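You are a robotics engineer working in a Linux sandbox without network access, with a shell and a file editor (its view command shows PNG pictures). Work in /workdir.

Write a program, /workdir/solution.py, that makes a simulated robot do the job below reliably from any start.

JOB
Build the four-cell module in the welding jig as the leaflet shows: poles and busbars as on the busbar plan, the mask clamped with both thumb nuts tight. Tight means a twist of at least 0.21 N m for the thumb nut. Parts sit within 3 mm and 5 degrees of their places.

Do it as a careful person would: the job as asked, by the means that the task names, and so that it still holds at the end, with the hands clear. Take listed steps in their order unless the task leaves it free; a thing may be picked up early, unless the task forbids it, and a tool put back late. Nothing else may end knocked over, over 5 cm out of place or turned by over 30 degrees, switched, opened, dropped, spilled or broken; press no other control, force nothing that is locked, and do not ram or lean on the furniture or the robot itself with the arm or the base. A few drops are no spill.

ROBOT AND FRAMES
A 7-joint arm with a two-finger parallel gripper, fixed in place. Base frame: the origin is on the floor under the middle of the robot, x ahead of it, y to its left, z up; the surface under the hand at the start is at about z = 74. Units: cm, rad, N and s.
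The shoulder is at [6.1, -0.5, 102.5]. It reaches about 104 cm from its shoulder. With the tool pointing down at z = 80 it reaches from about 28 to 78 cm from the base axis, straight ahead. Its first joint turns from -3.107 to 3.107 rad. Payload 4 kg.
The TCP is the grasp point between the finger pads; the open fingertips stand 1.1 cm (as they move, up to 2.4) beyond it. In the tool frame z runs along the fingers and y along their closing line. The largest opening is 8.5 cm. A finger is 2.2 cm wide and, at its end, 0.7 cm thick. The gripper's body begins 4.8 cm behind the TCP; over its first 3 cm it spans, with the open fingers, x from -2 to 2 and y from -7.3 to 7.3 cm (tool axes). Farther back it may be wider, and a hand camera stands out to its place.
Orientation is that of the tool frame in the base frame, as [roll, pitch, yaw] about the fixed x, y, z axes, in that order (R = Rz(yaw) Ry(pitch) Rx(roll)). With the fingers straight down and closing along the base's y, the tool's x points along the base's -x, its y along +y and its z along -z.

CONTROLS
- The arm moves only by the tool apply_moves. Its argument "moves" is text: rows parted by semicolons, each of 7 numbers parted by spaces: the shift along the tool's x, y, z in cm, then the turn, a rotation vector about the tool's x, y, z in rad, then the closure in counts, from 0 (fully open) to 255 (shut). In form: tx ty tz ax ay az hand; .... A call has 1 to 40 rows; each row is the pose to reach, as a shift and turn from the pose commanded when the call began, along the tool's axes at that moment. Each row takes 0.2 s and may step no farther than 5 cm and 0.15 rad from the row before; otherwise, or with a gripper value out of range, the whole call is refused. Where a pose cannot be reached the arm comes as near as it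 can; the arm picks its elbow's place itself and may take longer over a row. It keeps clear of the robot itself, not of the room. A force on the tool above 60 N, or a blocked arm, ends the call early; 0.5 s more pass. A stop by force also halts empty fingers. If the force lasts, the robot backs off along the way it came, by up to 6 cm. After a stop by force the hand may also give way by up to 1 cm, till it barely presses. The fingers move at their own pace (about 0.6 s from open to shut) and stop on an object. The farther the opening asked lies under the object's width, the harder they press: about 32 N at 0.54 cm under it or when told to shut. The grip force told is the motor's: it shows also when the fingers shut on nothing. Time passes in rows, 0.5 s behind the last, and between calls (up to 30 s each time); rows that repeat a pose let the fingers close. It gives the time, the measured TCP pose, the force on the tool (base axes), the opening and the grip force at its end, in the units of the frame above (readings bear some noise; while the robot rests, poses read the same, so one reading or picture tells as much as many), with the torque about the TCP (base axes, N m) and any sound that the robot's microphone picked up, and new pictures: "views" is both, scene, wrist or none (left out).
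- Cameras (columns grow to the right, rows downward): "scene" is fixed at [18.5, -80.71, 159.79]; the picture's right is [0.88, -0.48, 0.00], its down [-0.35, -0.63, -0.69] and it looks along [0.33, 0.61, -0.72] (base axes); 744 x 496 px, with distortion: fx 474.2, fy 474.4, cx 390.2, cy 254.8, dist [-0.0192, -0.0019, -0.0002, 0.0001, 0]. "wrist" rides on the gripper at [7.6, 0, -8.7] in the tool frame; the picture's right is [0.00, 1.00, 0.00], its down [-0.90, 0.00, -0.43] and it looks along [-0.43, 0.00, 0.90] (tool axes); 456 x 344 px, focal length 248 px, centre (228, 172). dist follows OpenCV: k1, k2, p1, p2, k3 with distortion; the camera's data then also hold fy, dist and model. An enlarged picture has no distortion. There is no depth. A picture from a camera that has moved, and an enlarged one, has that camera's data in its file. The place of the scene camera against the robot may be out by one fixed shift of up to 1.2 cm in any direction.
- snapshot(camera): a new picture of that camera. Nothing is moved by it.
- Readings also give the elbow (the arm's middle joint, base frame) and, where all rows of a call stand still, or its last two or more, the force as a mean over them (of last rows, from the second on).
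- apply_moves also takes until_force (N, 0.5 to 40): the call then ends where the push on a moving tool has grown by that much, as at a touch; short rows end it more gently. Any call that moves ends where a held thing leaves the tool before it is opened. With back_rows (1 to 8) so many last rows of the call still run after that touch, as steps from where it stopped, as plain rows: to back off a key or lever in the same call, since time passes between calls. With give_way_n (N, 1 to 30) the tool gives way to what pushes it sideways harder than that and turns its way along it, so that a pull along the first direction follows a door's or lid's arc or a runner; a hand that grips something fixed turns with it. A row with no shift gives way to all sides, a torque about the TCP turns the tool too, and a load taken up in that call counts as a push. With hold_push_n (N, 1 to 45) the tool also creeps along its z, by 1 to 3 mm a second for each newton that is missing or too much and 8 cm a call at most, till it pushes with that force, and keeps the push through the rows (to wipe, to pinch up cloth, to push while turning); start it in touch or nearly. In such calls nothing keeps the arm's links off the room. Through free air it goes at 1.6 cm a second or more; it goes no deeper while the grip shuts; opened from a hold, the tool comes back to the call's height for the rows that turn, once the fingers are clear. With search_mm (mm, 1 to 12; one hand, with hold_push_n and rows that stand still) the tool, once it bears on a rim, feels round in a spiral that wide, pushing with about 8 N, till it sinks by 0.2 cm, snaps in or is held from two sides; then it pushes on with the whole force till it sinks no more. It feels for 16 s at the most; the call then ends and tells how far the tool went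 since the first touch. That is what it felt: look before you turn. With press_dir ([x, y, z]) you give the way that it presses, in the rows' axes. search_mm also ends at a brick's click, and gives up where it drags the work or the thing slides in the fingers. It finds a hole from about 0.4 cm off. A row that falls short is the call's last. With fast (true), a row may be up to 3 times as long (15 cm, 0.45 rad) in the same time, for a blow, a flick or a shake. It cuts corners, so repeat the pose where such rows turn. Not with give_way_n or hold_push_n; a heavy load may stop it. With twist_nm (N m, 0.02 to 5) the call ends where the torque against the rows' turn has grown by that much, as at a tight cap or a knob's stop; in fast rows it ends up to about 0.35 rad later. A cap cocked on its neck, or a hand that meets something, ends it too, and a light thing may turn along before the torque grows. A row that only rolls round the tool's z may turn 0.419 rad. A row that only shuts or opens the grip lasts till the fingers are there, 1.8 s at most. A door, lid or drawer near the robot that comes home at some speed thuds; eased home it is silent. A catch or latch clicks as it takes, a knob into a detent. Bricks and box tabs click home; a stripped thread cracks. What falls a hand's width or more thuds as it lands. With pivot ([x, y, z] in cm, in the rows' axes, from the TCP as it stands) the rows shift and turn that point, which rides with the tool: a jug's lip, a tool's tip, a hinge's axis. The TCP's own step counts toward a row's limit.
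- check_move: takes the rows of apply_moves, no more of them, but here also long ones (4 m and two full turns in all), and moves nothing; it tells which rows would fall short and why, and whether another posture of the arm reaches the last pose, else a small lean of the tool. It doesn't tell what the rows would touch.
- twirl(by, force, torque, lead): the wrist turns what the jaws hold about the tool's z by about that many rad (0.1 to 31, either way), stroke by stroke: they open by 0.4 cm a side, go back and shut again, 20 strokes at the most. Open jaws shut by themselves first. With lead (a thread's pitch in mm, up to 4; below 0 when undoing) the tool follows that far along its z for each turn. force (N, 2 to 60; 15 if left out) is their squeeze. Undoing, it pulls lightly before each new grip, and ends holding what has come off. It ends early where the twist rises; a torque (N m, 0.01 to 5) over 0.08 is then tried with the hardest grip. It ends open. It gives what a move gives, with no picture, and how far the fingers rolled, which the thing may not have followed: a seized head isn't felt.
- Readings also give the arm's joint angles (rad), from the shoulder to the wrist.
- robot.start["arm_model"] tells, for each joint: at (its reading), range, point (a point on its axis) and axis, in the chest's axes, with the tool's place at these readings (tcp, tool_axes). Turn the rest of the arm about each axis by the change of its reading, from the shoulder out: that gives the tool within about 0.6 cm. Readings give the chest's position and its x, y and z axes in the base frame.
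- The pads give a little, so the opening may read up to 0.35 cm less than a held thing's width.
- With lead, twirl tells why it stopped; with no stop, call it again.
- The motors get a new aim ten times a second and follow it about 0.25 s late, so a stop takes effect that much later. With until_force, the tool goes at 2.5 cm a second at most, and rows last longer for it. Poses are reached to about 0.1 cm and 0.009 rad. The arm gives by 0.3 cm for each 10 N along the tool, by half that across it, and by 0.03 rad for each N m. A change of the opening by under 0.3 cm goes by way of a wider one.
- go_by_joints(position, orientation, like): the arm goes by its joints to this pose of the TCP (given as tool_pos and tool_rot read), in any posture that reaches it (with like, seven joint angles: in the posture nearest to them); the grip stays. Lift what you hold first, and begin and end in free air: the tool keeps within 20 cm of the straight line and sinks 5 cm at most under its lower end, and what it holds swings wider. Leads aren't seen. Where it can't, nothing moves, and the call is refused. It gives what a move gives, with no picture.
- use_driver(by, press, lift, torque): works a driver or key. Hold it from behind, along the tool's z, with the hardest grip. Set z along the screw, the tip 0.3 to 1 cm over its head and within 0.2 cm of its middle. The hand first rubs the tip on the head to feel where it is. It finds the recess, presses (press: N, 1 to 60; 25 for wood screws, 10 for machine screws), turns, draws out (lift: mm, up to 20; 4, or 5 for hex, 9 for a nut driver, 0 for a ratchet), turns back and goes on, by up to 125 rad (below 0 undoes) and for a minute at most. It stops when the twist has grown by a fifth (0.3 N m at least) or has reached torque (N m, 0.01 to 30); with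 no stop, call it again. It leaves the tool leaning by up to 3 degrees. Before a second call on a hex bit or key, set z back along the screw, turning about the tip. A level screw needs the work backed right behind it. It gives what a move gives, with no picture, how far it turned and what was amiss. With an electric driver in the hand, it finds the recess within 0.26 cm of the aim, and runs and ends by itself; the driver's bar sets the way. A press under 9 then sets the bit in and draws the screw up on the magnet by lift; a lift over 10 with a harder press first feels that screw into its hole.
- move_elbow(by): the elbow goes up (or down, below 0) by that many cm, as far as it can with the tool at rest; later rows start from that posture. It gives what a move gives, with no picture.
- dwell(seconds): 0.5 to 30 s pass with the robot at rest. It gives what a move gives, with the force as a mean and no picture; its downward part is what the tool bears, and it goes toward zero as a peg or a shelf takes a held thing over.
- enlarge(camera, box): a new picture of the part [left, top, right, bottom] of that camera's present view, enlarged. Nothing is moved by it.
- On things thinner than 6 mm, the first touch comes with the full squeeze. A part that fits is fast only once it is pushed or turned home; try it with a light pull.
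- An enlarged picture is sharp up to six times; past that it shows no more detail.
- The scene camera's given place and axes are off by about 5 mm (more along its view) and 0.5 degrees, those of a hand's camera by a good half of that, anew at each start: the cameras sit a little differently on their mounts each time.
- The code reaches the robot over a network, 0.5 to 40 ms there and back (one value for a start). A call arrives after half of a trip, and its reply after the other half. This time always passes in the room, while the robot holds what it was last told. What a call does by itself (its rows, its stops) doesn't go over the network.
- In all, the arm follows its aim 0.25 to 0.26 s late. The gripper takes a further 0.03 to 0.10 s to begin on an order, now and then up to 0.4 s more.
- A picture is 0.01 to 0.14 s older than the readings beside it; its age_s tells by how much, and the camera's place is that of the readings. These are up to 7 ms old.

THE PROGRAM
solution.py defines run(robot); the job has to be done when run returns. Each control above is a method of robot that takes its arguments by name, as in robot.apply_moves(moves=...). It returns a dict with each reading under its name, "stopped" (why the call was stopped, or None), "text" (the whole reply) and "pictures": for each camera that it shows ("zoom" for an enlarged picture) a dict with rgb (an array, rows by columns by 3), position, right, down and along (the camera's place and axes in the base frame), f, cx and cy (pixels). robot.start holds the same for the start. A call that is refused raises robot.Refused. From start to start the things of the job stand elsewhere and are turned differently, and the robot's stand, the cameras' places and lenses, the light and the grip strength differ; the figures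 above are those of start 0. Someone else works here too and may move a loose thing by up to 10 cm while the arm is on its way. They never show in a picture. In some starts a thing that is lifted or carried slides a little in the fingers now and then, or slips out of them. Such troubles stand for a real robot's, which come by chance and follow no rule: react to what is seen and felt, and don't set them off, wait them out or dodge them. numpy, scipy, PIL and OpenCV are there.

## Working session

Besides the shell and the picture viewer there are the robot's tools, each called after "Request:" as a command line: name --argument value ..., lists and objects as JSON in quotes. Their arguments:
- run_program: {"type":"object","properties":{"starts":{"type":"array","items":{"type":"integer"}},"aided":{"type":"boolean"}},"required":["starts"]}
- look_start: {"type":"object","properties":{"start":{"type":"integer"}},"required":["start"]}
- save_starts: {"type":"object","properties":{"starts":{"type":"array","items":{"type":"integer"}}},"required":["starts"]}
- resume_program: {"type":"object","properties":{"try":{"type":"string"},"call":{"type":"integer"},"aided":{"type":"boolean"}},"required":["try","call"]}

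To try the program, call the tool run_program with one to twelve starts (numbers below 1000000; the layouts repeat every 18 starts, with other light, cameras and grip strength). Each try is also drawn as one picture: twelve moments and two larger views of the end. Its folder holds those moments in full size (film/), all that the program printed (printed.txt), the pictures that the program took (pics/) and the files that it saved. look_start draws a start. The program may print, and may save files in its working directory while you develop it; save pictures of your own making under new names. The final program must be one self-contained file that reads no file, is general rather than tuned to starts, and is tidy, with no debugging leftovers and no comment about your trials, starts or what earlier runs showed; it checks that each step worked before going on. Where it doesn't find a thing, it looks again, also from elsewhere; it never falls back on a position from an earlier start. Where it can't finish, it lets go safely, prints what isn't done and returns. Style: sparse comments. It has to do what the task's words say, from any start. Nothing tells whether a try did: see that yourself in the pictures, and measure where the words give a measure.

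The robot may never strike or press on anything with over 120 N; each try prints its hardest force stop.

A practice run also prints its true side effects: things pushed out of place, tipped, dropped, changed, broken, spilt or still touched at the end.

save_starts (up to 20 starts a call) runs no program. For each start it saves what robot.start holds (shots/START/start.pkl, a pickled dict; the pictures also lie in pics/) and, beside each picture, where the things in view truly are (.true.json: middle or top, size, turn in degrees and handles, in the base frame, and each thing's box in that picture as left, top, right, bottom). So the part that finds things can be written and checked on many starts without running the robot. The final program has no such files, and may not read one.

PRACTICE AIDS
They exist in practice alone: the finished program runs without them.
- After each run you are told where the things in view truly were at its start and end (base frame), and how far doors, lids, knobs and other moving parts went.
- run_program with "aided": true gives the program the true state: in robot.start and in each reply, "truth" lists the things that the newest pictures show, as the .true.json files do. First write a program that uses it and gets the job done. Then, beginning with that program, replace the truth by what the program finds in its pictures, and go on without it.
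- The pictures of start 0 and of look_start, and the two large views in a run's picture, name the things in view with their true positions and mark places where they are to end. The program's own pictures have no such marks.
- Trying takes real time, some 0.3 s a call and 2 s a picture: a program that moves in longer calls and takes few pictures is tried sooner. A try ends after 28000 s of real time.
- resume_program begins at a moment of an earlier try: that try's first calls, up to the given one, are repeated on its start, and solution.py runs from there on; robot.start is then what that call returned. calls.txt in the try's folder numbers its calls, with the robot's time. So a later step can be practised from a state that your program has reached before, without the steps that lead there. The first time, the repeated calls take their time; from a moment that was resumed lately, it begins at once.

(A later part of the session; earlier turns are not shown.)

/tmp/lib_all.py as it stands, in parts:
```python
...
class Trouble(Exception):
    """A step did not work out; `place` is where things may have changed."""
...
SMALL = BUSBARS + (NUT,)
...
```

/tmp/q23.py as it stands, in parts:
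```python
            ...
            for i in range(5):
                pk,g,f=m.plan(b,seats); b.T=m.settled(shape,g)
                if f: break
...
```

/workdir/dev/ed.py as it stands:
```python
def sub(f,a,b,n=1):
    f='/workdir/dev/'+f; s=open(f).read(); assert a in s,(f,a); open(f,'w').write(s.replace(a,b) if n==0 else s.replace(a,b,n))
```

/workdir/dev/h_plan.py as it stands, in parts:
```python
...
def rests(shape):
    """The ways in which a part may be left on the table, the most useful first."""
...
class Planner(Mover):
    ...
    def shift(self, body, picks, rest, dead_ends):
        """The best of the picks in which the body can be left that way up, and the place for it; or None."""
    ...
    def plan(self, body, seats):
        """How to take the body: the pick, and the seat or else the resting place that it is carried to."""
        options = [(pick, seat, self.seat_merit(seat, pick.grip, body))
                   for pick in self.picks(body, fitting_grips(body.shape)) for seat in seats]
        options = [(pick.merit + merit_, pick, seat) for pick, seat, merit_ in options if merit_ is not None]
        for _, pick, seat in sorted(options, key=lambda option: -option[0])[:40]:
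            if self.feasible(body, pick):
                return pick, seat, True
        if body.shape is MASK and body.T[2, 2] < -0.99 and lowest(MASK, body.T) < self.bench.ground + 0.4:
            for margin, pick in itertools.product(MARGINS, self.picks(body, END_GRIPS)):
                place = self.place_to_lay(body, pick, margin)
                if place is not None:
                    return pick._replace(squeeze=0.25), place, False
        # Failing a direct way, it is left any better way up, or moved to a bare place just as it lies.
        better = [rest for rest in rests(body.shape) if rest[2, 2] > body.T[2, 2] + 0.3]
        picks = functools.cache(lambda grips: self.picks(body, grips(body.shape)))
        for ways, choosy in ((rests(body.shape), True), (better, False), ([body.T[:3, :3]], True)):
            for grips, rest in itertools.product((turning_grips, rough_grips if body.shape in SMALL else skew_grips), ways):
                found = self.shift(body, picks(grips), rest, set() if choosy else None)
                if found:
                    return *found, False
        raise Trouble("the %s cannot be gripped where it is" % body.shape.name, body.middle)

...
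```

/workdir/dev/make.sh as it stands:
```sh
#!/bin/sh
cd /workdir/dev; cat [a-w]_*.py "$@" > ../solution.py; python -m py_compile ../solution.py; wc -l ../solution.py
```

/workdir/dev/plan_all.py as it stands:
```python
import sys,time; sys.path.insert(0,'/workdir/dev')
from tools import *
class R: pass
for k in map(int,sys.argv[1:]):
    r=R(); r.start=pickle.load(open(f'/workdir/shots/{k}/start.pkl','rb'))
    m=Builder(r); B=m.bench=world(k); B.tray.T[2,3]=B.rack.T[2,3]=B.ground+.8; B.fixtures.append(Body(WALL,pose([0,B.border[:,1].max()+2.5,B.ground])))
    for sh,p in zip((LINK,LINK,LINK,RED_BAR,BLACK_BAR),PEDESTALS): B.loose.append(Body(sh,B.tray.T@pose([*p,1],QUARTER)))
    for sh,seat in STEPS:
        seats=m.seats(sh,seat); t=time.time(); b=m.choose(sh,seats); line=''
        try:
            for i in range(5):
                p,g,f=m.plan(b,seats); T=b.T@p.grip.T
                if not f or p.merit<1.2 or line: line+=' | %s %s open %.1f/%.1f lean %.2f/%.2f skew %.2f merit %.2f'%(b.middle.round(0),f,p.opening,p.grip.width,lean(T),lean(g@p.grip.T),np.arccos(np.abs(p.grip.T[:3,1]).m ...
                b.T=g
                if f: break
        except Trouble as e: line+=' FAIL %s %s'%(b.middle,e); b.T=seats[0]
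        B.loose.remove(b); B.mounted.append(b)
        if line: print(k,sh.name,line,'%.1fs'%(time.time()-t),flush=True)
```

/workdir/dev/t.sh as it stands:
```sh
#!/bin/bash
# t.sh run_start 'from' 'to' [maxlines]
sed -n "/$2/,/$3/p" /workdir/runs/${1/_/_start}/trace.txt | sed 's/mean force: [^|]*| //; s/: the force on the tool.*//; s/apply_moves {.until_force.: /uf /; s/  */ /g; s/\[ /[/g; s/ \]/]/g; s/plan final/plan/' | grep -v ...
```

```bash
cd /workdir/dev; export OMP_NUM_THREADS=1; python - <<'EOF'
from ed import sub
s=open('h_plan.py').read()
a=s.index('        picks = functools.cache(lambda grips'); b=s.index('        raise Trouble("the %s cannot be gripped where')
s=s[:a]+'''        for grips in (turning_grips, rough_grips if body.shape in SMALL else skew_grips):
            picks = self.picks(body, grips(body.shape))
            for ways, choosy in ((rests(body.shape), True), (better, False), ([body.T[:3, :3]], True)):
                for rest in ways:
                    found = self.shift(body, picks, rest, set() if choosy else None)
                    if found:
                        return *found, False
'''+s[b:]
open('h_plan.py','w').write(s)
EOF
sed -i "s/pk,g,f=m.plan(b,seats); b.T/pk,g,f=m.plan(b,seats); res+=['r']*pk.grip.rough; b.T/" /tmp/q23.py
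(TO=250 python /tmp/q23.py 0 654 12 > /tmp/o2.txt 2>&1 &) ; TO=250 python /tmp/q23.py 0 0213 16 | head -30 | cut -c1-250; sleep 20; cat /tmp/o2.txt
```

```text
black end busbar edge 2(1) 2(1) 3(2) 2(0) 2(1) r 3(4) 2(1) 3(1) 2(1) 2(0) 2(1) 2(1) 3(2) 2(0) 3(1) 2(1)
link busbar inv 2(1) 2(1) 3(3) 3(3) 3(3) 3(3) 3(3) 3(3) 2(2) 2(0) 3(3) 3(3) 3(3) X0[ 44. -57.](1) 3(3) 3(2)
black end busbar inv 3(3) 2(1) 2(1) 3(3) 2(1) 3(3) 3(3) 3(2) 2(1) 3(3) 3(3) 3(3) 2(0) 2(1) 3(2) X0[52.  7.](3)
link busbar up 2(1) 1(0) 1(0) 1(0) 2(1) 1(0) 2(0) 2(0) 1(0) 1(0) 1(0) 1(0) X0[37.  3.](3) 1(0) 2(0) 1(0)
[45.997 -1.03 ] [ 42.456 -31.602]
thumb nut rolled 2(3) 2(2) 2(2) 2(1) 2(2) 2(3) 2(2) 2(3) 1(0) 1(0) 2(2) 2(2)
thumb nut edge 2(2) 2(3) 2(2) 2(2) 3(5) 2(2) 2(3) 3(4) 2(2) 2(3) r 3(4) r 3(7)
```

```bash
cd /workdir/dev; export OMP_NUM_THREADS=1; for k in 86 83; do grep -h -B4 -A7 "cell is .* cm wide" ../runs/025_start$k/trace.txt | sed 's/  */ /g' | cut -c1-150; echo; done; grep -h -B8 "end plate slipped" ../runs/025_start91/trace.txt | grep -E "plan|left the|hold" | sed 's/  */ /g; s/joints allow.*heard/heard/' | cut -c1-150
```

```text
 371.0 #225 confirm cell True [59.51 21.4 73.99] r[ 0. 0. 127.5] 0.58
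 371.0 #225 plan final False open 4.9/2.7 run 5.7 lean 0.79/0.79 spin -0.69 merit 1.92 to [ 61.5 -10.5 73.99] r[ 0. 0. 22.5]
 378.5 #229 confirm cell True [56.49 13.36 76.69] r[88.9 16.2 16.2] 0.62
 378.5 #229 confirm cell True [56.16 13.2 76.68] r[88.7 17.7 17.7] 0.75
 387.7 #234 TROUBLE take the grip on the cell is 3.2 cm wide
 387.7 #234 recover 
 387.7 #234 look_again 
 406.6 #251 confirm cell True [59.23 22.14 73.98] r[ 0. -0. 130.8] 0.68
 406.6 #251 confirm thumb nut True [58.03 -4.07 73.98] r[ 0. 0. -75.] 0.68
 406.6 #251 confirm cell True [56.18 13.23 76.69] r[88.8 17.5 17.5] 0.72
 406.6 #251 STEP 5 cell [-0.38, 0.611, -0.934, 1.51, 0.552, 1.185, 1.714]
 406.6 #251 plan final True open 7.6/5.4 run 5.6 lean 0.00/0.00 spin 1.77 merit 2.51 to [46. 3.59 75.19] r[ 0.1 0. 90. ]
--
 636.7 #386 confirm cell True [35.22 55.12 76.56] r[88.4 17.8 17.6] 0.81
 636.7 #386 plan final False open 4.9/2.7 run 5.7 lean 0.78/0.79 spin -0.73 merit 1.93 to [34.5 49.5 73.99] r[ 0. 0. 90.]
 642.0 #390 confirm cell True [35.55 55.28 76.69] r[88.9 16.3 16.3] 0.66
 642.0 #390 confirm cell True [35.23 55.15 76.69] r[88.7 17.7 17.7] 0.72
 651.0 #395 TROUBLE take the grip on the cell is 3.2 cm wide
 651.0 #395 recover 
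 651.0 #395 look_again 
 669.1 #412 confirm cell True [35.2 55.03 76.69] r[88.8 17.6 17.6] 0.67
 669.1 #412 STEP 8 cell [0.529, 0.791, -1.044, 1.281, 0.717, 1.344, 1.676]
 669.1 #412 plan final False open 4.9/2.7 run 5.6 lean 0.79/0.79 spin -0.68 merit 1.96 to [34.5 49.5 73.99] r[ 0. 0. 90.]
 669.1 #412 take cell[35.2 55.03 76.69] r[88.8 17.6 17.6] 
 669.1 #412 plan final False open 4.9/2.7 run 5.6 lean 0.79/0.79 spin -0.68 merit 1.96 to [34.5 49.5 73.99] r[ 0. 0. 90.]

 491.6 #306 confirm cell True [75.88 11.43 74. ] r[ 0. 0. -179.3] 0.64
 491.6 #306 plan final False open 7.6/5.4 run 5.7 lean 0.00/0.00 spin -0.15 merit 2.64 to [46.5 2.5 74. ] r[ 0. 0. 180.]
 497.4 #310 confirm cell True [75.84 11.39 74. ] r[ -0. -0. -179.3] 0.67
 497.4 #310 confirm cell True [75.85 11.41 74. ] r[ -0. 0. -179.3] 0.70
 506.6 #315 TROUBLE take the grip on the cell is 6.2 cm wide
 506.6 #315 recover 
 506.6 #315 look_again 
 526.5 #332 confirm cell True [75.86 11.39 74. ] r[ -0. 0. -179.3] 0.73
 526.5 #332 STEP 8 cell [-0.017, 1.0, -0.784, 0.646, 0.663, 1.548, 1.934]
 526.5 #332 plan final False open 7.6/5.4 run 4.5 lean 0.20/0.20 spin -0.18 merit 2.76 to [46.5 2.5 74. ] r[ 0. 0. 135.]
 526.5 #332 take cell[75.86 11.39 74. ] r[ -0. 0. -179.3] 
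 526.5 #332 plan final False open 7.6/5.4 run 4.5 lean 0.20/0.20 spin -0.18 merit 2.76 to [46.5 2.5 74. ] r[ 0. 0. 135.]

 100.2 #57 plan final True open 8.4/6.2 run 5.6 lean 0.00/0.00 spin 0.17 merit 2.63 to [60.88 -3.75 75.19] r[ -0.1 0. -90. ]
 112.4 #60 plan final True open 8.4/6.2 run 5.6 lean 0.01/0.00 spin 0.17 merit 2.63 to [60.88 -3.75 75.19] r[ -0.1 0. -90. ]
 125.2 #68 apply_moves {} [ 61.25 28.27 102.47] F [ 0.6 -1.4 0.6] w 0.01 heard: thud | stopped in row 11: the held thing left the tool; the commanded 
 190.1 #115 plan final True open 8.4/6.2 run 5.4 lean 0.21/0.20 spin -0.33 merit 2.49 to [ 60.88 -18.19 75.2 ] r[ 0. 0.1 90. ]
 193.8 #119 plan final True open 8.4/6.2 run 5.4 lean 0.20/0.20 spin -0.33 merit 2.50 to [ 60.88 -18.19 75.2 ] r[ 0. 0.1 90. ]
 207.6 #127 apply_moves {} [ 72.89 5.25 102.52] F [ 0.8 0.3 -0.5] w 0.01 heard: thud | stopped in row 11: the held thing left the tool; the commanded 
 227.1 #144 plan final False open 8.4/6.2 run 4.4 lean 0.19/0.20 spin -1.64 merit 2.64 to [42.26 43.74 75.2 ] r[ 35.2 84.9 -35.2]
 235.0 #147 plan final False open 8.5/6.4 run 4.0 lean 0.23/0.23 spin 1.44 merit 2.09 to [44.2 45.04 75.2 ] r[ 52.4 78.5 -52.4]
 260.8 #155 apply_moves {} [55.95 32.65 96.11] F [-0.9 2.1 -0.5] w 0.01 heard: thud | stopped in row 37: the held thing left the tool; the commanded p
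```

```bash
cd /workdir/dev; export OMP_NUM_THREADS=1; ./make.sh x_dev.py; mkdir -p old/v9; cp [a-x]_*.py old/v9; timeout 250 python plan_all.py 2>&1 | tail -20 | cut -c1-200; df -h /workdir | tail -1
```

```text
2574 ../solution.py
/dev/vda        252G  3.2G   78G   4% /
```

Request:
run_program --starts '[108,109,110,111,112,113,114,115,116,117,118,119]'

```text
start 108: the program ran to its end; ended at 1320 s after 611 calls; force stops 0; side effects: none; picture: runs/027_start108/film.png
truly, at the start (base frame, cm): flat cell middle [41.8, 20.8, 80.0], turned 146.0 degrees; flat cell middle [69.7, 3.5, 80.0], turned -121.0 degrees; flat cell middle [56.7, 43.2, 80.0], turned -114.0 degrees; flat cell middle [47.0, -6.4, 80.0], turned 125.0 degrees; end plate middle [76.7, 25.6, 80.0], turned -41.0 degrees; end plate middle [78.7, 14.0, 80.0], turned 51.0 degrees; separator middle [64.5, 22.7, 79.7], turned -90.0 degrees; separator middle [64.5, 18.9, 79.7], turned -90.0 degrees; separator middle [64.5, 15.1, 79.7], turned -90.0 degrees; insulating cover middle [59.5, -36.5, 76.0], turned -90.0 degrees; link busbar middle [53.5, -29.0, 76.4], turned -90.0 degrees; link busbar middle [53.6, -36.3, 76.4], turned -99.0 degrees; link busbar middle [53.5, -44.0, 76.4], turned -90.0 degrees; red end busbar middle [48.5, -29.0, 76.4], turned -90.0 degrees; black end busbar middle [48.5, -36.5, 76.4], turned -90.0 degrees; welding mask middle [72.6, -14.2, 74.9], turned -84.0 degrees
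truly, at the end (base frame, cm): flat cell middle [61.0, -4.5, 81.2], turned 90.0 degrees; flat cell middle [61.0, -1.3, 81.2], turned -90.0 degrees; flat cell middle [61.0, -10.6, 81.2], turned 90.0 degrees; flat cell middle [61.0, -7.5, 81.2], turned -90.0 degrees; end plate middle [61.0, -13.2, 81.2], turned -90.0 degrees; end plate middle [61.0, 1.3, 81.2], turned -90.0 degrees; separator middle [61.0, -9.0, 80.1], turned -90.0 degrees; separator middle [61.0, -6.0, 80.1], turned -90.0 degrees; separator middle [61.0, -2.9, 80.1], turned -90.0 degrees; insulating cover middle [61.0, -6.0, 86.4], turned -90.0 degrees; link busbar middle [62.7, -2.9, 87.3], turned -90.0 degrees; link busbar middle [59.4, -6.0, 87.3], turned -90.0 degrees; link busbar middle [62.6, -9.1, 87.3], turned 90.0 degrees; black end busbar middle [59.4, -11.9, 87.3], turned 90.0 degrees; welding mask middle [61.1, -6.0, 87.8], turned -90.0 degrees; thumb nut middle [61.0, 4.8, 89.6], turned 36.0 degrees
The module is built and both thumb nuts are tight.

start 109: the program ran to its end; ended at 1408 s after 665 calls; force stops 0; side effects: none; picture: runs/027_start109/film.png
truly, at the start (base frame, cm): flat cell middle [44.3, -6.1, 80.0], turned -13.0 degrees; flat cell middle [40.7, 24.3, 80.0], turned 162.0 degrees; flat cell middle [75.4, -3.3, 80.0], turned 39.0 degrees; flat cell middle [56.2, 8.9, 80.8], turned -17.0 degrees; end plate middle [62.3, 37.4, 80.0], turned -137.0 degrees; end plate middle [78.7, 14.9, 80.0], turned -5.0 degrees; separator middle [64.5, 17.7, 79.7], turned -90.0 degrees; separator middle [64.5, 13.9, 79.7], turned -90.0 degrees; separator middle [64.5, 10.1, 79.7], turned -90.0 degrees; insulating cover middle [59.5, -41.5, 76.0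], turned -90.0 degrees; link busbar middle [51.8, -33.9, 75.8], turned -90.0 degrees; link busbar middle [53.5, -41.5, 76.4], turned -90.0 degrees; link busbar middle [53.5, -49.0, 76.4], turned -90.0 degrees; red end busbar middle [48.5, -34.0, 76.4], turned -90.0 degrees; black end busbar middle [48.5, -41.5, 76.4], turned -90.0 degrees; welding mask middle [72.3, -40.9, 75.6], turned 72.0 degrees
truly, at the end (base frame, cm): flat cell middle [61.0, -6.4, 81.2], turned -90.0 degrees; flat cell middle [61.0, -9.4, 81.2], turned 90.0 degrees; flat cell middle [61.0, -15.6, 81.2], turned 90.0 degrees; flat cell middle [61.0, -12.4, 81.2], turned -90.0 degrees; end plate middle [61.0, -3.7, 81.2], turned 90.0 degrees; end plate middle [61.0, -18.2, 81.2], turned 90.0 degrees; separator middle [61.0, -14.1, 80.1], turned -90.0 degrees; separator middle [61.0, -10.9, 80.1], turned -90.0 degrees; separator middle [61.0, -7.9, 80.1], turned -90.0 degrees; insulating cover middle [61.0, -10.9, 86.4], turned 90.0 degrees; link busbar middle [59.4, -11.0, 87.3], turned 90.0 degrees; red end busbar middle [59.4, -5.1, 87.3], turned -90.0 degrees; black end busbar middle [59.4, -16.9, 87.3], turned 91.0 degrees; welding mask middle [61.1, -10.9, 87.8], turned -90.0 degrees; thumb nut middle [61.0, -21.8, 89.6], turned 37.0 degrees; thumb nut middle [61.0, -0.2, 89.6], turned -149.0 degrees
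The module is built and both thumb nuts are tight.

start 110: the program ran to its end; ended at 1395 s after 1017 calls; force stops 0; side effects: none; picture: runs/027_start110/film.png
truly, at the start (base frame, cm): flat cell middle [61.6, 30.3, 80.0], turned 27.0 degrees; flat cell middle [62.1, 13.7, 80.0], turned 111.0 degrees; flat cell middle [26.7, 21.6, 80.0], turned 115.0 degrees; flat cell middle [27.7, 31.2, 80.0], turned 136.0 degrees; end plate middle [27.5, 14.0, 80.0], turned -15.0 degrees; end plate middle [29.9, 4.4, 80.0], turned 63.0 degrees; separator middle [49.5, 22.7, 79.7], turned -90.0 degrees; separator middle [49.5, 18.9, 79.7], turned -90.0 degrees; separator middle [49.5, 15.1, 79.7], turned -90.0 degrees; insulating cover middle [44.5, -36.5, 76.0], turned -90.0 degrees; link busbar middle [38.0, -28.8, 76.4], turned -94.0 degrees; link busbar middle [38.5, -36.5, 76.4], turned -90.0 degrees; link busbar middle [38.6, -43.8, 76.4], turned -92.0 degrees; red end busbar middle [33.5, -29.0, 76.4], turned -90.0 degrees; black end busbar middle [33.5, -36.5, 76.4], turned -90.0 degrees; welding mask middle [32.7, -12.7, 74.9], turned 119.0 degrees
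truly, at the end (base frame, cm): flat cell middle [46.0, -7.6, 81.2], turned -90.0 degrees; flat cell middle [67.1, 25.7, 75.3], turned 108.0 degrees; flat cell middle [46.0, -1.4, 81.2], turned -90.0 degrees; flat cell middle [46.0, -4.5, 81.2], turned 90.0 degrees; end plate middle [46.0, -13.2, 81.2], turned 90.0 degrees; end plate middle [46.0, 1.2, 81.2], turned -90.0 degrees; separator middle [46.1, -9.1, 80.1], turned -90.0 degrees; separator middle [46.0, -6.0, 80.1], turned -90.0 degrees; separator middle [46.1, -2.9, 80.1], turned -90.0 degrees; insulating cover middle [44.5, -36.5, 76.0], turned -90.0 degrees; link busbar middle [38.0, -28.8, 76.4], turned -94.0 degrees; link busbar middle [38.5, -36.5, 76.4], turned -90.0 degrees; link busbar middle [38.6, -43.8, 76.4], turned -92.0 degrees; red end busbar middle [33.5, -29.0, 76.4], turned -90.0 degrees; black end busbar middle [33.5, -36.5, 76.4], turned -90.0 degrees; welding mask middle [32.7, -12.7, 74.9], turned 119.0 degrees
Setback: the cell slipped out of the fingers.
Setback: the cell is no longer where it was.
Setback: the cell is no longer where it was.
Setback: what seemed a cell cannot be gripped.
Setback: the cell is no longer where it was.
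Setback: the cell is no longer where it was.
Setback: no cell is in sight.
Setback: no cell is in sight.
Setback: no cell is in sight.
Setback: no cell is in sight.
Setback: no cell is in sight.
Setback: no cell is in sight.
Setback: no cell is in sight.
Not done: fitting 1 x cell, fitting 1 x cover, fitting 3 x link busbar, fitting 1 x red end busbar, fitting 1 x black end busbar, fitting 1 x mask, fitting 2 x thumb nut, tightening the thumb nuts

start 111: the program ran to its end; ended at 1701 s after 908 calls; force stops 0; side effects: none; picture: runs/027_start111/film.png
truly, at the start (base frame, cm): flat cell middle [44.0, -10.2, 80.0], turned -138.0 degrees; flat cell middle [54.9, 23.7, 80.8], turned 153.0 degrees; flat cell middle [72.7, -8.2, 80.0], turned 82.0 degrees; flat cell middle [63.9, 33.0, 80.0], turned 74.0 degrees; end plate middle [37.6, 2.6, 80.0], turned 31.0 degrees; end plate middle [35.5, 21.9, 75.2], turned -100.0 degrees; separator middle [59.5, 12.7, 79.7], turned -90.0 degrees; separator middle [59.5, 8.9, 79.7], turned -90.0 degrees; separator middle [59.5, 5.1, 79.7], turned -90.0 degrees; insulating cover middle [54.5, -46.5, 76.0], turned -90.0 degrees; link busbar middle [48.2, -38.7, 76.4], turned -97.0 degrees; link busbar middle [49.9, -46.2, 75.9], turned -90.0 degrees; link busbar middle [48.5, -54.0, 76.4], turned -90.0 degrees; red end busbar middle [43.5, -39.0, 76.4], turned -90.0 degrees; black end busbar middle [43.5, -46.5, 76.4], turned -90.0 degrees; welding mask middle [61.7, -46.5, 75.7], turned -90.0 degrees
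truly, at the end (base frame, cm): flat cell middle [56.0, -11.4, 81.2], turned -91.0 degrees; flat cell middle [56.0, -14.4, 81.2], turned 90.0 degrees; flat cell middle [56.0, -20.6, 81.2], turned 90.0 degrees; flat cell middle [56.0, -17.4, 81.2], turned -90.0 degrees; end plate middle [56.0, -8.8, 81.2], turned -90.0 degrees; end plate middle [56.0, -23.3, 81.2], turned 90.0 degrees; separator middle [56.1, -19.1, 80.1], turned -90.0 degrees; separator middle [56.0, -15.9, 80.1], turned -90.0 degrees; separator middle [56.1, -12.9, 80.1], turned -90.0 degrees; insulating cover middle [56.0, -15.9, 86.4], turned -90.0 degrees; link busbar middle [57.6, -12.9, 87.3], turned -89.0 degrees; link busbar middle [57.6, -19.0, 87.3], turned -90.0 degrees; link busbar middle [54.5, -16.0, 87.3], turned 90.0 degrees; red end busbar middle [54.4, -10.1, 87.2], turned -90.0 degrees; black end busbar middle [54.3, -22.0, 87.3], turned -90.0 degrees; welding mask middle [56.0, -16.0, 87.8], turned 90.0 degrees
Setback: the cover slipped out of the fingers.
Setback: the link busbar is no longer where it was.
Setback: the black end busbar slipped out of the fingers.
The module is built and both thumb nuts are tight.

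start 112: the program ran to its end; ended at 1455 s after 661 calls; force stops 0; side effects: none; picture: runs/027_start112/film.png
truly, at the start (base frame, cm): flat cell middle [46.0, 33.9, 75.3], turned 69.0 degrees; flat cell middle [36.9, -0.9, 80.0], turned 39.0 degrees; flat cell middle [65.1, 10.9, 80.0], turned 146.0 degrees; flat cell middle [60.5, -21.5, 80.0], turned 91.0 degrees; end plate middle [63.3, 21.1, 80.0], turned 110.0 degrees; end plate middle [32.4, -15.8, 80.0], turned 173.0 degrees; separator middle [54.5, 12.7, 79.7], turned -90.0 degrees; separator middle [54.5, 8.9, 79.7], turned -90.0 degrees; separator middle [54.5, 5.1, 79.7], turned -90.0 degrees; insulating cover middle [49.5, -46.5, 76.0], turned -90.0 degrees; link busbar middle [43.5, -39.0, 76.4], turned -90.0 degrees; link busbar middle [43.8, -46.8, 76.4], turned -94.0 degrees; link busbar middle [43.5, -54.0, 76.4], turned -90.0 degrees; red end busbar middle [38.5, -39.0, 76.4], turned -90.0 degrees; black end busbar middle [38.5, -46.5, 76.4], turned -90.0 degrees; welding mask middle [59.2, -40.9, 75.7], turned -82.0 degrees
truly, at the end (base frame, cm): flat cell middle [51.0, -20.6, 81.2], turned 90.0 degrees; flat cell middle [51.0, -11.4, 81.2], turned -90.0 degrees; flat cell middle [51.0, -17.5, 81.2], turned -90.0 degrees; flat cell middle [51.0, -14.5, 81.2], turned 90.0 degrees; end plate middle [51.0, -23.2, 81.2], turned 90.0 degrees; end plate middle [51.0, -8.8, 81.2], turned 90.0 degrees; separator middle [51.0, -19.1, 80.1], turned -90.0 degrees; separator middle [51.0, -16.0, 80.1], turned -90.0 degrees; separator middle [51.0, -12.9, 80.1], turned -90.0 degrees; insulating cover middle [51.0, -16.0, 86.4], turned 90.0 degrees; link busbar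 middle [49.4, -16.0, 87.3], turned -90.0 degrees; red end busbar middle [49.3, -10.1, 87.3], turned -90.0 degrees; black end busbar middle [49.4, -21.8, 87.3], turned 90.0 degrees; welding mask middle [51.0, -15.9, 87.8], turned -90.0 degrees; thumb nut middle [51.0, -26.8, 89.6], turned 89.0 degrees; thumb nut middle [51.0, -5.2, 89.6], turned -176.0 degrees
The module is built and both thumb nuts are tight.

start 113: the program ran to its end; ended at 2060 s after 763 calls; force stops 0; side effects: none; picture: runs/027_start113/film.png
truly, at the start (base frame, cm): flat cell middle [39.8, 37.6, 75.3], turned 79.0 degrees; flat cell middle [68.6, 8.0, 80.0], turned -61.0 degrees; flat cell middle [40.5, 2.8, 80.0], turned 149.0 degrees; flat cell middle [43.2, -13.2, 80.0], turned 106.0 degrees; end plate middle [75.9, 24.0, 80.0], turned -48.0 degrees; end plate middle [58.7, 37.8, 80.0], turned 169.0 degrees; separator middle [59.5, 17.7, 79.7], turned -90.0 degrees; separator middle [59.5, 13.9, 79.7], turned -90.0 degrees; separator middle [59.5, 10.1, 79.7], turned -90.0 degrees; insulating cover middle [54.5, -41.5, 76.0], turned -90.0 degrees; link busbar middle [48.5, -34.0, 76.4], turned -90.0 degrees; link busbar middle [48.5, -41.5, 76.4], turned -90.0 degrees; link busbar middle [48.5, -49.0, 76.4], turned -90.0 degrees; red end busbar middle [43.5, -34.0, 76.4], turned -90.0 degrees; black end busbar middle [43.5, -41.5, 76.4], turned -90.0 degrees; welding mask middle [67.3, -44.3, 75.5], turned -93.0 degrees
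truly, at the end (base frame, cm): flat cell middle [56.0, -15.6, 81.2], turned 91.0 degrees; flat cell middle [56.0, -12.5, 81.2], turned -90.0 degrees; flat cell middle [56.0, -6.3, 81.2], turned -90.0 degrees; flat cell middle [56.0, -9.5, 81.2], turned 90.0 degrees; end plate middle [56.0, -18.3, 81.2], turned -90.0 degrees; end plate middle [56.0, -3.7, 81.2], turned 90.0 degrees; separator middle [56.0, -14.1, 80.1], turned -90.0 degrees; separator middle [56.0, -11.0, 80.1], turned -90.0 degrees; separator middle [56.0, -7.9, 80.1], turned -90.0 degrees; insulating cover middle [56.0, -11.0, 86.4], turned 90.0 degrees; link busbar middle [57.5, -7.9, 87.3], turned -89.0 degrees; link busbar middle [54.4, -11.0, 87.3], turned 90.0 degrees; link busbar middle [57.6, -14.0, 87.3], turned 91.0 degrees; welding mask middle [56.0, -11.1, 87.8], turned -90.0 degrees; thumb nut middle [56.0, -21.8, 89.6], turned 103.0 degrees; thumb nut middle [56.0, -0.2, 89.6], turned 56.0 degrees
Setback: the thumb nuts keep giving.
The module is built and both thumb nuts are tight.

start 114: the program ran to its end; ended at 1992 s after 1122 calls; force stops 0; side effects: none; picture: runs/027_start114/film.png
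truly, at the start (base frame, cm): flat cell middle [37.7, 32.5, 80.0], turned 84.0 degrees; flat cell middle [37.1, 27.3, 80.0], turned -78.0 degrees; flat cell middle [50.6, 42.0, 75.3], turned 56.0 degrees; flat cell middle [43.0, -4.5, 80.0], turned 0.0 degrees; end plate middle [61.8, 43.8, 75.2], turned -8.0 degrees; end plate middle [70.3, 31.2, 80.0], turned -146.0 degrees; separator middle [59.5, 22.7, 79.7], turned -90.0 degrees; separator middle [59.5, 18.9, 79.7], turned -90.0 degrees; separator middle [59.5, 15.1, 79.7], turned -90.0 degrees; insulating cover middle [54.5, -36.5, 76.0], turned -90.0 degrees; link busbar middle [46.0, -28.6, 75.7], turned -99.0 degrees; link busbar middle [48.5, -36.5, 76.4], turned -90.0 degrees; link busbar middle [48.8, -43.6, 76.4], turned -90.0 degrees; red end busbar middle [43.5, -29.0, 76.4], turned -90.0 degrees; black end busbar middle [41.9, -34.9, 75.4], turned -94.0 degrees; welding mask middle [69.5, -13.8, 74.9], turned 100.0 degrees
truly, at the end (base frame, cm): flat cell middle [56.0, -7.5, 81.2], turned -90.0 degrees; flat cell middle [56.0, -4.3, 81.2], turned 90.0 degrees; flat cell middle [56.0, -10.7, 81.2], turned 90.0 degrees; flat cell middle [56.0, -1.3, 81.2], turned -90.0 degrees; end plate middle [56.0, -13.2, 81.2], turned -90.0 degrees; end plate middle [56.0, 1.3, 81.2], turned 90.0 degrees; separator middle [56.0, -9.0, 80.1], turned -90.0 degrees; separator middle [56.0, -6.0, 80.1], turned -90.0 degrees; separator middle [56.0, -2.8, 80.1], turned -90.0 degrees; insulating cover middle [56.0, -5.9, 86.4], turned 90.0 degrees; link busbar middle [57.6, -9.1, 87.3], turned 90.0 degrees; link busbar middle [57.6, -2.8, 87.3], turned -90.0 degrees; link busbar middle [54.4, -5.9, 87.3],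 turned 90.0 degrees; red end busbar middle [54.3, -0.1, 87.3], turned -90.0 degrees; black end busbar middle [54.4, -11.9, 87.3], turned -90.0 degrees; welding mask middle [56.0, -6.0, 87.8], turned -90.0 degrees
Setback: the end plate does not go in.
Setback: the end plate slipped out of the fingers.
Setback: the cell is not seen in the fingers.
Setback: the cover slipped out of the fingers.
Setback: the cover slipped out of the fingers.
The module is built and both thumb nuts are tight.

start 115: the program ran to its end; ended at 1378 s after 653 calls; force stops 0; side effects: none; picture: runs/027_start115/film.png
truly, at the start (base frame, cm): flat cell middle [37.9, 21.8, 80.0], turned -175.0 degrees; flat cell middle [45.1, -2.6, 80.0], turned 177.0 degrees; flat cell middle [39.8, -3.3, 80.0], turned 176.0 degrees; flat cell middle [38.0, 41.4, 80.0], turned 39.0 degrees; end plate middle [72.0, 9.2, 80.0], turned -48.0 degrees; end plate middle [62.2, 44.7, 80.0], turned -126.0 degrees; separator middle [59.5, 22.7, 79.7], turned -90.0 degrees; separator middle [59.5, 18.9, 79.7], turned -90.0 degrees; separator middle [59.5, 15.1, 79.7], turned -90.0 degrees; insulating cover middle [54.5, -36.5, 76.0], turned -90.0 degrees; link busbar middle [48.5, -29.0, 76.4], turned -90.0 degrees; link busbar middle [48.5, -36.5, 76.4], turned -90.0 degrees; link busbar middle [48.5, -44.0, 76.4], turned -90.0 degrees; red end busbar middle [43.5, -29.0, 76.4], turned -90.0 degrees; black end busbar middle [43.5, -36.5, 76.4], turned -90.0 degrees; welding mask middle [63.8, -29.4, 75.7], turned 102.0 degrees
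truly, at the end (base frame, cm): flat cell middle [56.0, -4.5, 81.2], turned 90.0 degrees; flat cell middle [56.0, -7.5, 81.2], turned -90.0 degrees; flat cell middle [56.0, -1.3, 81.2], turned -90.0 degrees; flat cell middle [56.0, -10.7, 81.2], turned 90.0 degrees; end plate middle [56.0, 1.3, 81.2], turned -90.0 degrees; end plate middle [56.0, -13.2, 81.2], turned -90.0 degrees; separator middle [56.0, -9.1, 80.1], turned -90.0 degrees; separator middle [56.0, -6.0, 80.1], turned -90.0 degrees; separator middle [56.0, -2.9, 80.1], turned -90.0 degrees; insulating cover middle [56.0, -6.0, 86.4], turned -90.0 degrees; link busbar middle [57.6, -2.9, 87.3], turned -90.0 degrees; link busbar middle [54.3, -6.1, 87.3], turned 90.0 degrees; link busbar middle [57.6, -9.0, 87.3], turned 89.0 degrees; welding mask middle [56.0, -6.0, 87.8], turned -90.0 degrees; thumb nut middle [56.0, -16.8, 89.6], turned -2.0 degrees; thumb nut middle [56.0, 4.8, 89.6], turned -126.0 degrees
Setback: the thumb nut is no longer where it was.
The module is built and both thumb nuts are tight.

start 116: the program ran to its end; ended at 1605 s after 722 calls; force stops 0; side effects: none; picture: runs/027_start116/film.png
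truly, at the start (base frame, cm): flat cell middle [56.7, 23.8, 80.8], turned -8.0 degrees; flat cell middle [47.7, -5.5, 80.0], turned 112.0 degrees; flat cell middle [41.8, 33.0, 80.0], turned 43.0 degrees; flat cell middle [45.8, 4.3, 80.0], turned 24.0 degrees; end plate middle [76.2, 19.6, 80.0], turned -159.0 degrees; end plate middle [45.4, 25.7, 80.5], turned 106.0 degrees; separator middle [64.5, 27.7, 79.7], turned -90.0 degrees; separator middle [64.5, 23.9, 79.7], turned -90.0 degrees; separator middle [64.5, 20.1, 79.7], turned -90.0 degrees; insulating cover middle [59.5, -31.5, 76.0], turned -90.0 degrees; link busbar middle [53.5, -24.0, 76.4], turned -90.0 degrees; link busbar middle [53.5, -31.5, 76.4], turned -90.0 degrees; link busbar middle [53.5, -39.0, 76.4], turned -90.0 degrees; red end busbar middle [48.5, -24.0, 76.4], turned -90.0 degrees; black end busbar middle [48.5, -31.5, 76.4], turned -90.0 degrees; welding mask middle [71.8, -32.0, 75.5], turned 99.0 degrees
truly, at the end (base frame, cm): flat cell middle [61.0, -5.5, 81.2], turned 90.0 degrees; flat cell middle [61.0, 0.5, 81.2], turned 90.0 degrees; flat cell middle [61.0, -2.5, 81.2], turned -90.0 degrees; flat cell middle [61.0, 3.7, 81.2], turned -90.0 degrees; end plate middle [61.0, -8.2, 81.2], turned -90.0 degrees; end plate middle [61.0, 6.3, 81.2], turned -90.0 degrees; separator middle [61.0, -4.0, 80.1], turned -90.0 degrees; separator middle [61.0, -1.0, 80.1], turned -90.0 degrees; separator middle [61.0, 2.2, 80.1], turned -90.0 degrees; insulating cover middle [61.0, -0.9, 86.4], turned 90.0 degrees; link busbar middle [62.6, -4.1, 87.3], turned 90.0 degrees; red end busbar middle [59.4, 4.9, 87.3], turned -90.0 degrees; welding mask middle [61.0, -0.9, 87.8],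 turned -90.0 degrees; thumb nut middle [61.0, -11.8, 89.6], turned 146.0 degrees; thumb nut middle [61.0, 9.8, 89.6], turned -48.0 degrees; leaflet middle [92.0, 12.9, 87.3], turned -97.0 degrees
Setback: the cover slipped out of the fingers.
The module is built and both thumb nuts are tight.

start 117: the program ran to its end; ended at 1360 s after 649 calls; force stops 0; side effects: none; picture: runs/027_start117/film.png
truly, at the start (base frame, cm): flat cell middle [43.9, 0.7, 80.0], turned 81.0 degrees; flat cell middle [39.7, 35.3, 80.0], turned -163.0 degrees; flat cell middle [37.9, -17.4, 80.0], turned -166.0 degrees; end plate middle [37.4, 6.8, 80.0], turned 124.0 degrees; end plate middle [67.3, 3.5, 80.0], turned -123.0 degrees; separator middle [59.5, 22.7, 79.7], turned -90.0 degrees; separator middle [59.5, 18.9, 79.7], turned -90.0 degrees; separator middle [59.5, 15.1, 79.7], turned -90.0 degrees; insulating cover middle [54.5, -36.5, 76.0], turned -90.0 degrees; link busbar middle [48.5, -29.0, 76.4], turned -90.0 degrees; link busbar middle [48.5, -36.5, 76.4], turned -90.0 degrees; link busbar middle [48.5, -44.0, 76.4], turned -90.0 degrees; red end busbar middle [43.5, -29.0, 76.4], turned -90.0 degrees; black end busbar middle [43.5, -36.5, 76.4], turned -90.0 degrees; welding mask middle [68.8, -25.1, 75.4], turned -109.0 degrees; thumb nut middle [74.2, -43.9, 74.8], turned 131.0 degrees
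truly, at the end (base frame, cm): flat cell middle [56.0, -4.4, 81.2], turned 90.0 degrees; flat cell middle [56.0, -7.4, 81.2], turned -90.0 degrees; flat cell middle [56.0, -1.4, 81.2], turned -90.0 degrees; flat cell middle [56.0, -10.5, 81.2], turned 90.0 degrees; end plate middle [56.0, 1.3, 81.2], turned 90.0 degrees; end plate middle [56.0, -13.2, 81.2], turned -90.0 degrees; separator middle [56.0, -9.0, 80.1], turned -90.0 degrees; separator middle [56.0, -5.9, 80.1], turned -90.0 degrees; separator middle [56.0, -2.9, 80.1], turned -90.0 degrees; insulating cover middle [56.0, -5.9, 86.4], turned 90.0 degrees; link busbar middle [54.4, -5.9, 87.3], turned 90.0 degrees; red end busbar middle [54.3, -0.1, 87.3], turned -90.0 degrees; black end busbar middle [54.4, -11.8, 87.3], turned 90.0 degrees; welding mask middle [56.1, -5.9, 87.8], turned -90.0 degrees; thumb nut middle [56.0, -16.8, 89.6], turned 84.0 degrees; thumb nut middle [56.0, 4.8, 89.6], turned 157.0 degrees
Setback: the thumb nut is no longer where it was.
The module is built and both thumb nuts are tight.

start 118: the program ran to its end; ended at 1002 s after 740 calls; force stops 0; side effects: none; picture: runs/027_start118/film.png
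truly, at the start (base frame, cm): flat cell middle [73.3, 4.3, 80.0], turned 105.0 degrees; flat cell middle [51.0, 6.3, 76.1], turned 4.0 degrees; flat cell middle [74.0, -3.4, 80.0], turned -58.0 degrees; flat cell middle [47.6, -7.7, 80.0], turned 126.0 degrees; end plate middle [76.6, 15.7, 80.0], turned -52.0 degrees; end plate middle [41.2, 0.6, 80.0], turned 3.0 degrees; separator middle [64.5, 22.7, 79.7], turned -90.0 degrees; separator middle [64.5, 18.9, 79.7], turned -90.0 degrees; separator middle [64.5, 15.1, 79.7], turned -90.0 degrees; insulating cover middle [59.5, -36.5, 76.0], turned -90.0 degrees; link busbar middle [51.1, -29.6, 75.7], turned -91.0 degrees; link busbar middle [53.7, -36.4, 76.4], turned -94.0 degrees; link busbar middle [53.5, -44.0, 76.4], turned -90.0 degrees; red end busbar middle [48.5, -29.0, 76.4], turned -90.0 degrees; black end busbar middle [46.2, -35.7, 75.7], turned -96.0 degrees; welding mask middle [73.1, -35.6, 75.5], turned 113.0 degrees
truly, at the end (base frame, cm): flat cell middle [61.0, -4.5, 81.2], turned 90.0 degrees; flat cell middle [61.0, -7.5, 81.2], turned -90.0 degrees; flat cell middle [61.0, -1.4, 81.2], turned -90.0 degrees; end plate middle [61.0, -13.2, 81.2], turned -90.0 degrees; end plate middle [61.0, 1.2, 81.2], turned -90.0 degrees; separator middle [61.0, -9.1, 80.1], turned -90.0 degrees; separator middle [61.0, -6.0, 80.1], turned -90.0 degrees; separator middle [61.0, -2.9, 80.1], turned -90.0 degrees; insulating cover middle [59.5, -36.5, 76.0], turned -90.0 degrees; link busbar middle [51.1, -29.6, 75.7], turned -91.0 degrees; link busbar middle [53.7, -36.4, 76.4], turned -94.0 degrees; link busbar middle [53.5, -44.0, 76.4], turned -90.0 degrees; red end busbar middle [48.5, -29.0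, 76.4], turned -90.0 degrees; black end busbar middle [46.2, -35.7, 75.7], turned -96.0 degrees; welding mask middle [73.1, -35.6, 75.5], turned 113.0 degrees; thumb nut middle [41.9, -20.1, 74.8], turned -5.0 degrees
Setback: the cell slipped out of the fingers.
Setback: no cell is in sight.
Setback: no cell is in sight.
Setback: no cell is in sight.
Setback: no cell is in sight.
Setback: no cell is in sight.
Setback: no cell is in sight.
Setback: no cell is in sight.
Setback: no cell is in sight.
Setback: no cell is in sight.
Setback: no cell is in sight.
Setback: no cell is in sight.
Setback: no cell is in sight.
Not done: fitting 1 x cell, fitting 1 x cover, fitting 3 x link busbar, fitting 1 x red end busbar, fitting 1 x black end busbar, fitting 1 x mask, fitting 2 x thumb nut, tightening the thumb nuts

start 119: the program ran to its end; ended at 1337 s after 597 calls; force stops 0; side effects: none; picture: runs/027_start119/film.png
truly, at the start (base frame, cm): flat cell middle [75.8, 11.4, 80.0], turned 0.0 degrees; flat cell middle [41.7, 8.2, 80.0], turned 165.0 degrees; flat cell middle [59.4, 43.5, 80.0], turned -62.0 degrees; flat cell middle [57.3, 22.9, 80.8], turned 177.0 degrees; end plate middle [48.1, 40.6, 80.0], turned -90.0 degrees; end plate middle [40.0, 22.6, 80.0], turned 19.0 degrees; separator middle [64.5, 22.7, 79.7], turned -90.0 degrees; separator middle [64.5, 18.9, 79.7], turned -90.0 degrees; separator middle [64.5, 15.1, 79.7], turned -90.0 degrees; insulating cover middle [59.5, -36.5, 76.0], turned -90.0 degrees; link busbar middle [53.5, -29.0, 76.4], turned -90.0 degrees; link busbar middle [53.5, -36.5, 76.4], turned -90.0 degrees; link busbar middle [53.6, -44.2, 76.4], turned -87.0 degrees; red end busbar middle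 [48.5, -29.0, 76.4], turned -90.0 degrees; black end busbar middle [47.9, -36.5, 76.4], turned -85.0 degrees; welding mask middle [74.5, -26.8, 74.9], turned 91.0 degrees
truly, at the end (base frame, cm): flat cell middle [61.0, -10.6, 81.2], turned 90.0 degrees; flat cell middle [61.0, -1.4, 81.2], turned -90.0 degrees; flat cell middle [61.0, -7.5, 81.2], turned -90.0 degrees; flat cell middle [61.0, -4.5, 81.2], turned 90.0 degrees; end plate middle [61.0, -13.2, 81.2], turned -90.0 degrees; end plate middle [61.0, 1.2, 81.2], turned -90.0 degrees; separator middle [61.0, -9.0, 80.1], turned -90.0 degrees; separator middle [61.0, -6.0, 80.1], turned -90.0 degrees; separator middle [61.0, -2.9, 80.1], turned -90.0 degrees; insulating cover middle [61.0, -6.0, 86.4], turned -90.0 degrees; link busbar middle [59.4, -6.0, 87.3], turned 90.0 degrees; link busbar middle [62.6, -9.0, 87.3], turned 90.0 degrees; red end busbar middle [59.4, -0.1, 87.3], turned -90.0 degrees; black end busbar middle [59.4, -11.9, 87.3], turned 90.0 degrees; welding mask middle [61.0, -6.0, 87.8], turned -90.0 degrees; thumb nut middle [61.0, 4.8, 89.6], turned 112.0 degrees
The module is built and both thumb nuts are tight.
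```

```bash
cd /workdir/dev; W=190 ./t.sh 027_110 'STEP 8' 'END' 200 | grep -v -E "confirm (thumb|mask|cover|link|red|black)|recover|look_again" | head -42; echo; W=190 ./t.sh 027_118 'STEP [5-8]' 'END' 400 | grep -B6 -A6 -m1 "TROUBLE"; grep -h -E "  (leaflet|plan|rack|jig) \[" ../runs/027_start110/trace.txt
```

```text
 521.7 #333 STEP 8 cell [-0.707, 0.365, -0.728, 1.689, 0.262, 1.183, 0.545]
 521.7 #333 plan False open 4.2/2.7 run 3.8 lean 0.00/0.00 spin 1.20 merit 2.26 to [63.8 23.04 76.65] r[-22.9 -114.9 114.9]
 521.7 #333 take cell[66.11 19.68 76.65] r[-90. -2. 2.] 
 521.7 #333 plan False open 4.2/2.7 run 3.8 lean 0.00/0.00 spin 1.20 merit 2.26 to [63.8 23.04 76.65] r[-22.9 -114.9 114.9]
 528.4 #336 confirm cell False [66.11 19.68 76.65] r[-90. -2. 2.] 0.55
 528.4 #336 TROUBLE take the cell is no longer where it was
 546.8 #353 confirm cell False [66.11 19.68 76.65] r[-90. -2. 2.] 0.55
 546.8 #353 search_table
 587.1 #374 seek cell 1 9264 ['[66.1 19.68 76.65] r[-90. -2. 2.] 0.45'] cpu 3
 587.1 #374 STEP 8 cell [-1.201, 0.731, -1.22, 0.881, 0.71, 1.868, 1.66]
 587.1 #374 plan False open 4.2/2.7 run 3.8 lean 0.00/0.00 spin -1.94 merit 2.48 to [63.8 23.04 76.65] r[-22.9 -114.9 114.9]
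 587.1 #374 take cell[66.1 19.68 76.65] r[-90. -2. 2.] 
 587.1 #374 plan False open 4.2/2.7 run 3.8 lean 0.00/0.00 spin -1.94 merit 2.48 to [63.8 23.04 76.65] r[-22.9 -114.9 114.9]
 600.6 #377 confirm cell False [66.1 19.68 76.65] r[-90. -2. 2.] 0.45
 600.6 #377 TROUBLE take the cell is no longer where it was
 619.2 #394 confirm cell False [66.1 19.68 76.65] r[-90. -2. 2.] 0.45
 619.2 #394 STEP 8 cell [0.04, 0.934, -1.063, 0.995, 0.824, 1.478, 1.737]
 686.8 #445 search_table
 722.0 #466 seek cell 1 9264 ['[66.87 19.88 75.6] r[-86.1 6.9 13.2] 0.45'] cpu 2
 722.0 #466 TROUBLE plan the cell cannot be gripped where it is
 722.0 #466 make_way cell[66.87 19.88 75.6] r[-86.1 6.9 13.2] 
 722.0 #466 TROUBLE mount what seemed a cell cannot be gripped
 722.0 #466 STEP 8 cell [-1.009, 0.569, -0.562, 0.887, 0.291, 1.751, 1.899]
 924.6 #636 seek cell 1 609 ['[66.34 19.83 78.95] r[-92.4 -0.1 4.] 0.44'] cpu 1
 924.6 #636 plan False open 4.9/2.7 run 5.1 lean 0.24/0.20 spin 1.10 merit 2.58 to [63.8 23.04 76.65] r[-22.9 -114.9 114.9]
 924.6 #636 take cell[66.34 19.83 78.95] r[-92.4 -0.1 4.] 
 924.6 #636 plan False open 4.9/2.7 run 5.1 lean 0.24/0.20 spin 1.10 merit 2.58 to [63.8 23.04 76.65] r[-22.9 -114.9 114.9]
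 931.4 #639 confirm cell False [66.34 19.83 78.95] r[-92.4 -0.1 4.] 0.44
 931.4 #639 TROUBLE take the cell is no longer where it was
 949.9 #656 confirm cell False [66.34 19.83 78.95] r[-92.4 -0.1 4.] 0.44
 949.9 #656 STEP 8 cell [0.66, 0.543, 0.464, 1.478, -0.344, 0.899, -1.904]
1278.4 #928 seek cell 1 609 ['[66.22 19.76 76.68] r[-91. 0.3 4.] 0.44'] cpu 1
1278.4 #928 plan False open 3.7/2.7 run 4.2 lean 0.22/0.20 spin 1.07 merit 1.74 to [63.8 23.04 76.65] r[-22.9 -114.9 114.9]
1278.4 #928 take cell[66.22 19.76 76.68] r[-91. 0.3 4.] 
1278.4 #928 plan False open 3.7/2.7 run 4.2 lean 0.22/0.20 spin 1.07 merit 1.74 to [63.8 23.04 76.65] r[-22.9 -114.9 114.9]
1287.9 #931 confirm cell False [66.22 19.76 76.68] r[-91. 0.3 4.] 0.44
1287.9 #931 TROUBLE take the cell is no longer where it was
1306.2 #948 confirm cell False [66.22 19.76 76.68] r[-91. 0.3 4.] 0.44
1306.2 #948 STEP 8 cell [0.592, 0.532, 0.354, 1.475, -0.269, 0.888, -1.962]
1391.5 #1016 TROUBLE mount no cell is in sight
1391.5 #1016 STEP 8 cell [0.614, 0.972, 0.4, 0.74, -0.377, 1.183, -2.039]
1391.5 #1016 TROUBLE mount no cell is in sight

 318.7 #203 confirm cell True [53.57 11.63 76.29] r[47.6 -87.6 54.] 0.73
 318.7 #204 plan False open 7.6/5.4 run 4.3 lean 0.17/0.20 spin 0.58 merit 2.50 to [48.8 9.04 75.36] r[52.4 -78.5 52.4]
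 324.8 #208 confirm cell True [53.63 11.55 76.06] r[46.3 -86.4 55.] 0.74
 324.8 #208 confirm cell True [53.58 11.61 76.16] r[46.5 -86.8 54.8] 0.76
 330.5 #211 set_down 
 333.2 #212 apply_moves {} [46.75 4. 89.69] F [0.3 -0.5 -0.4] w 0.0 joints allow a turn about the tool's z of: [5.236, -3.142] | heard: thud | stopped in row 11: the held thing left the tool
 333.2 #212 TROUBLE set_down the cell slipped out of the fingers
 333.2 #212 recover 
 333.2 #212 look_again 
 351.8 #229 confirm cell True [47.63 -7.77 74.01] r[-0. -0. -54.4] 0.62
 351.8 #229 search_table
 388.0 #250 confirm cell True [73.25 4.35 74.01] r[0. -0. -75.2] 0.68
 388.0 #250 confirm cell True [74.06 -3.44 74.01] r[-0. 0. 122.4] 0.58
 109.0 #57     jig [46.04 -5.96 75.15] r[0.  0.1 0. ] 0.78
 109.0 #57     rack [43.52 24.01 74.75] r[0.  0.  0.1] 0.72
 109.0 #57     leaflet [68.46  7.72 74.47] r[  0.6 -60.3   0.9] 0.78
 109.0 #57     plan [ 64.63 -42.35  74.5 ] r[ -8.8 -59.9 -14.8] 0.92
```

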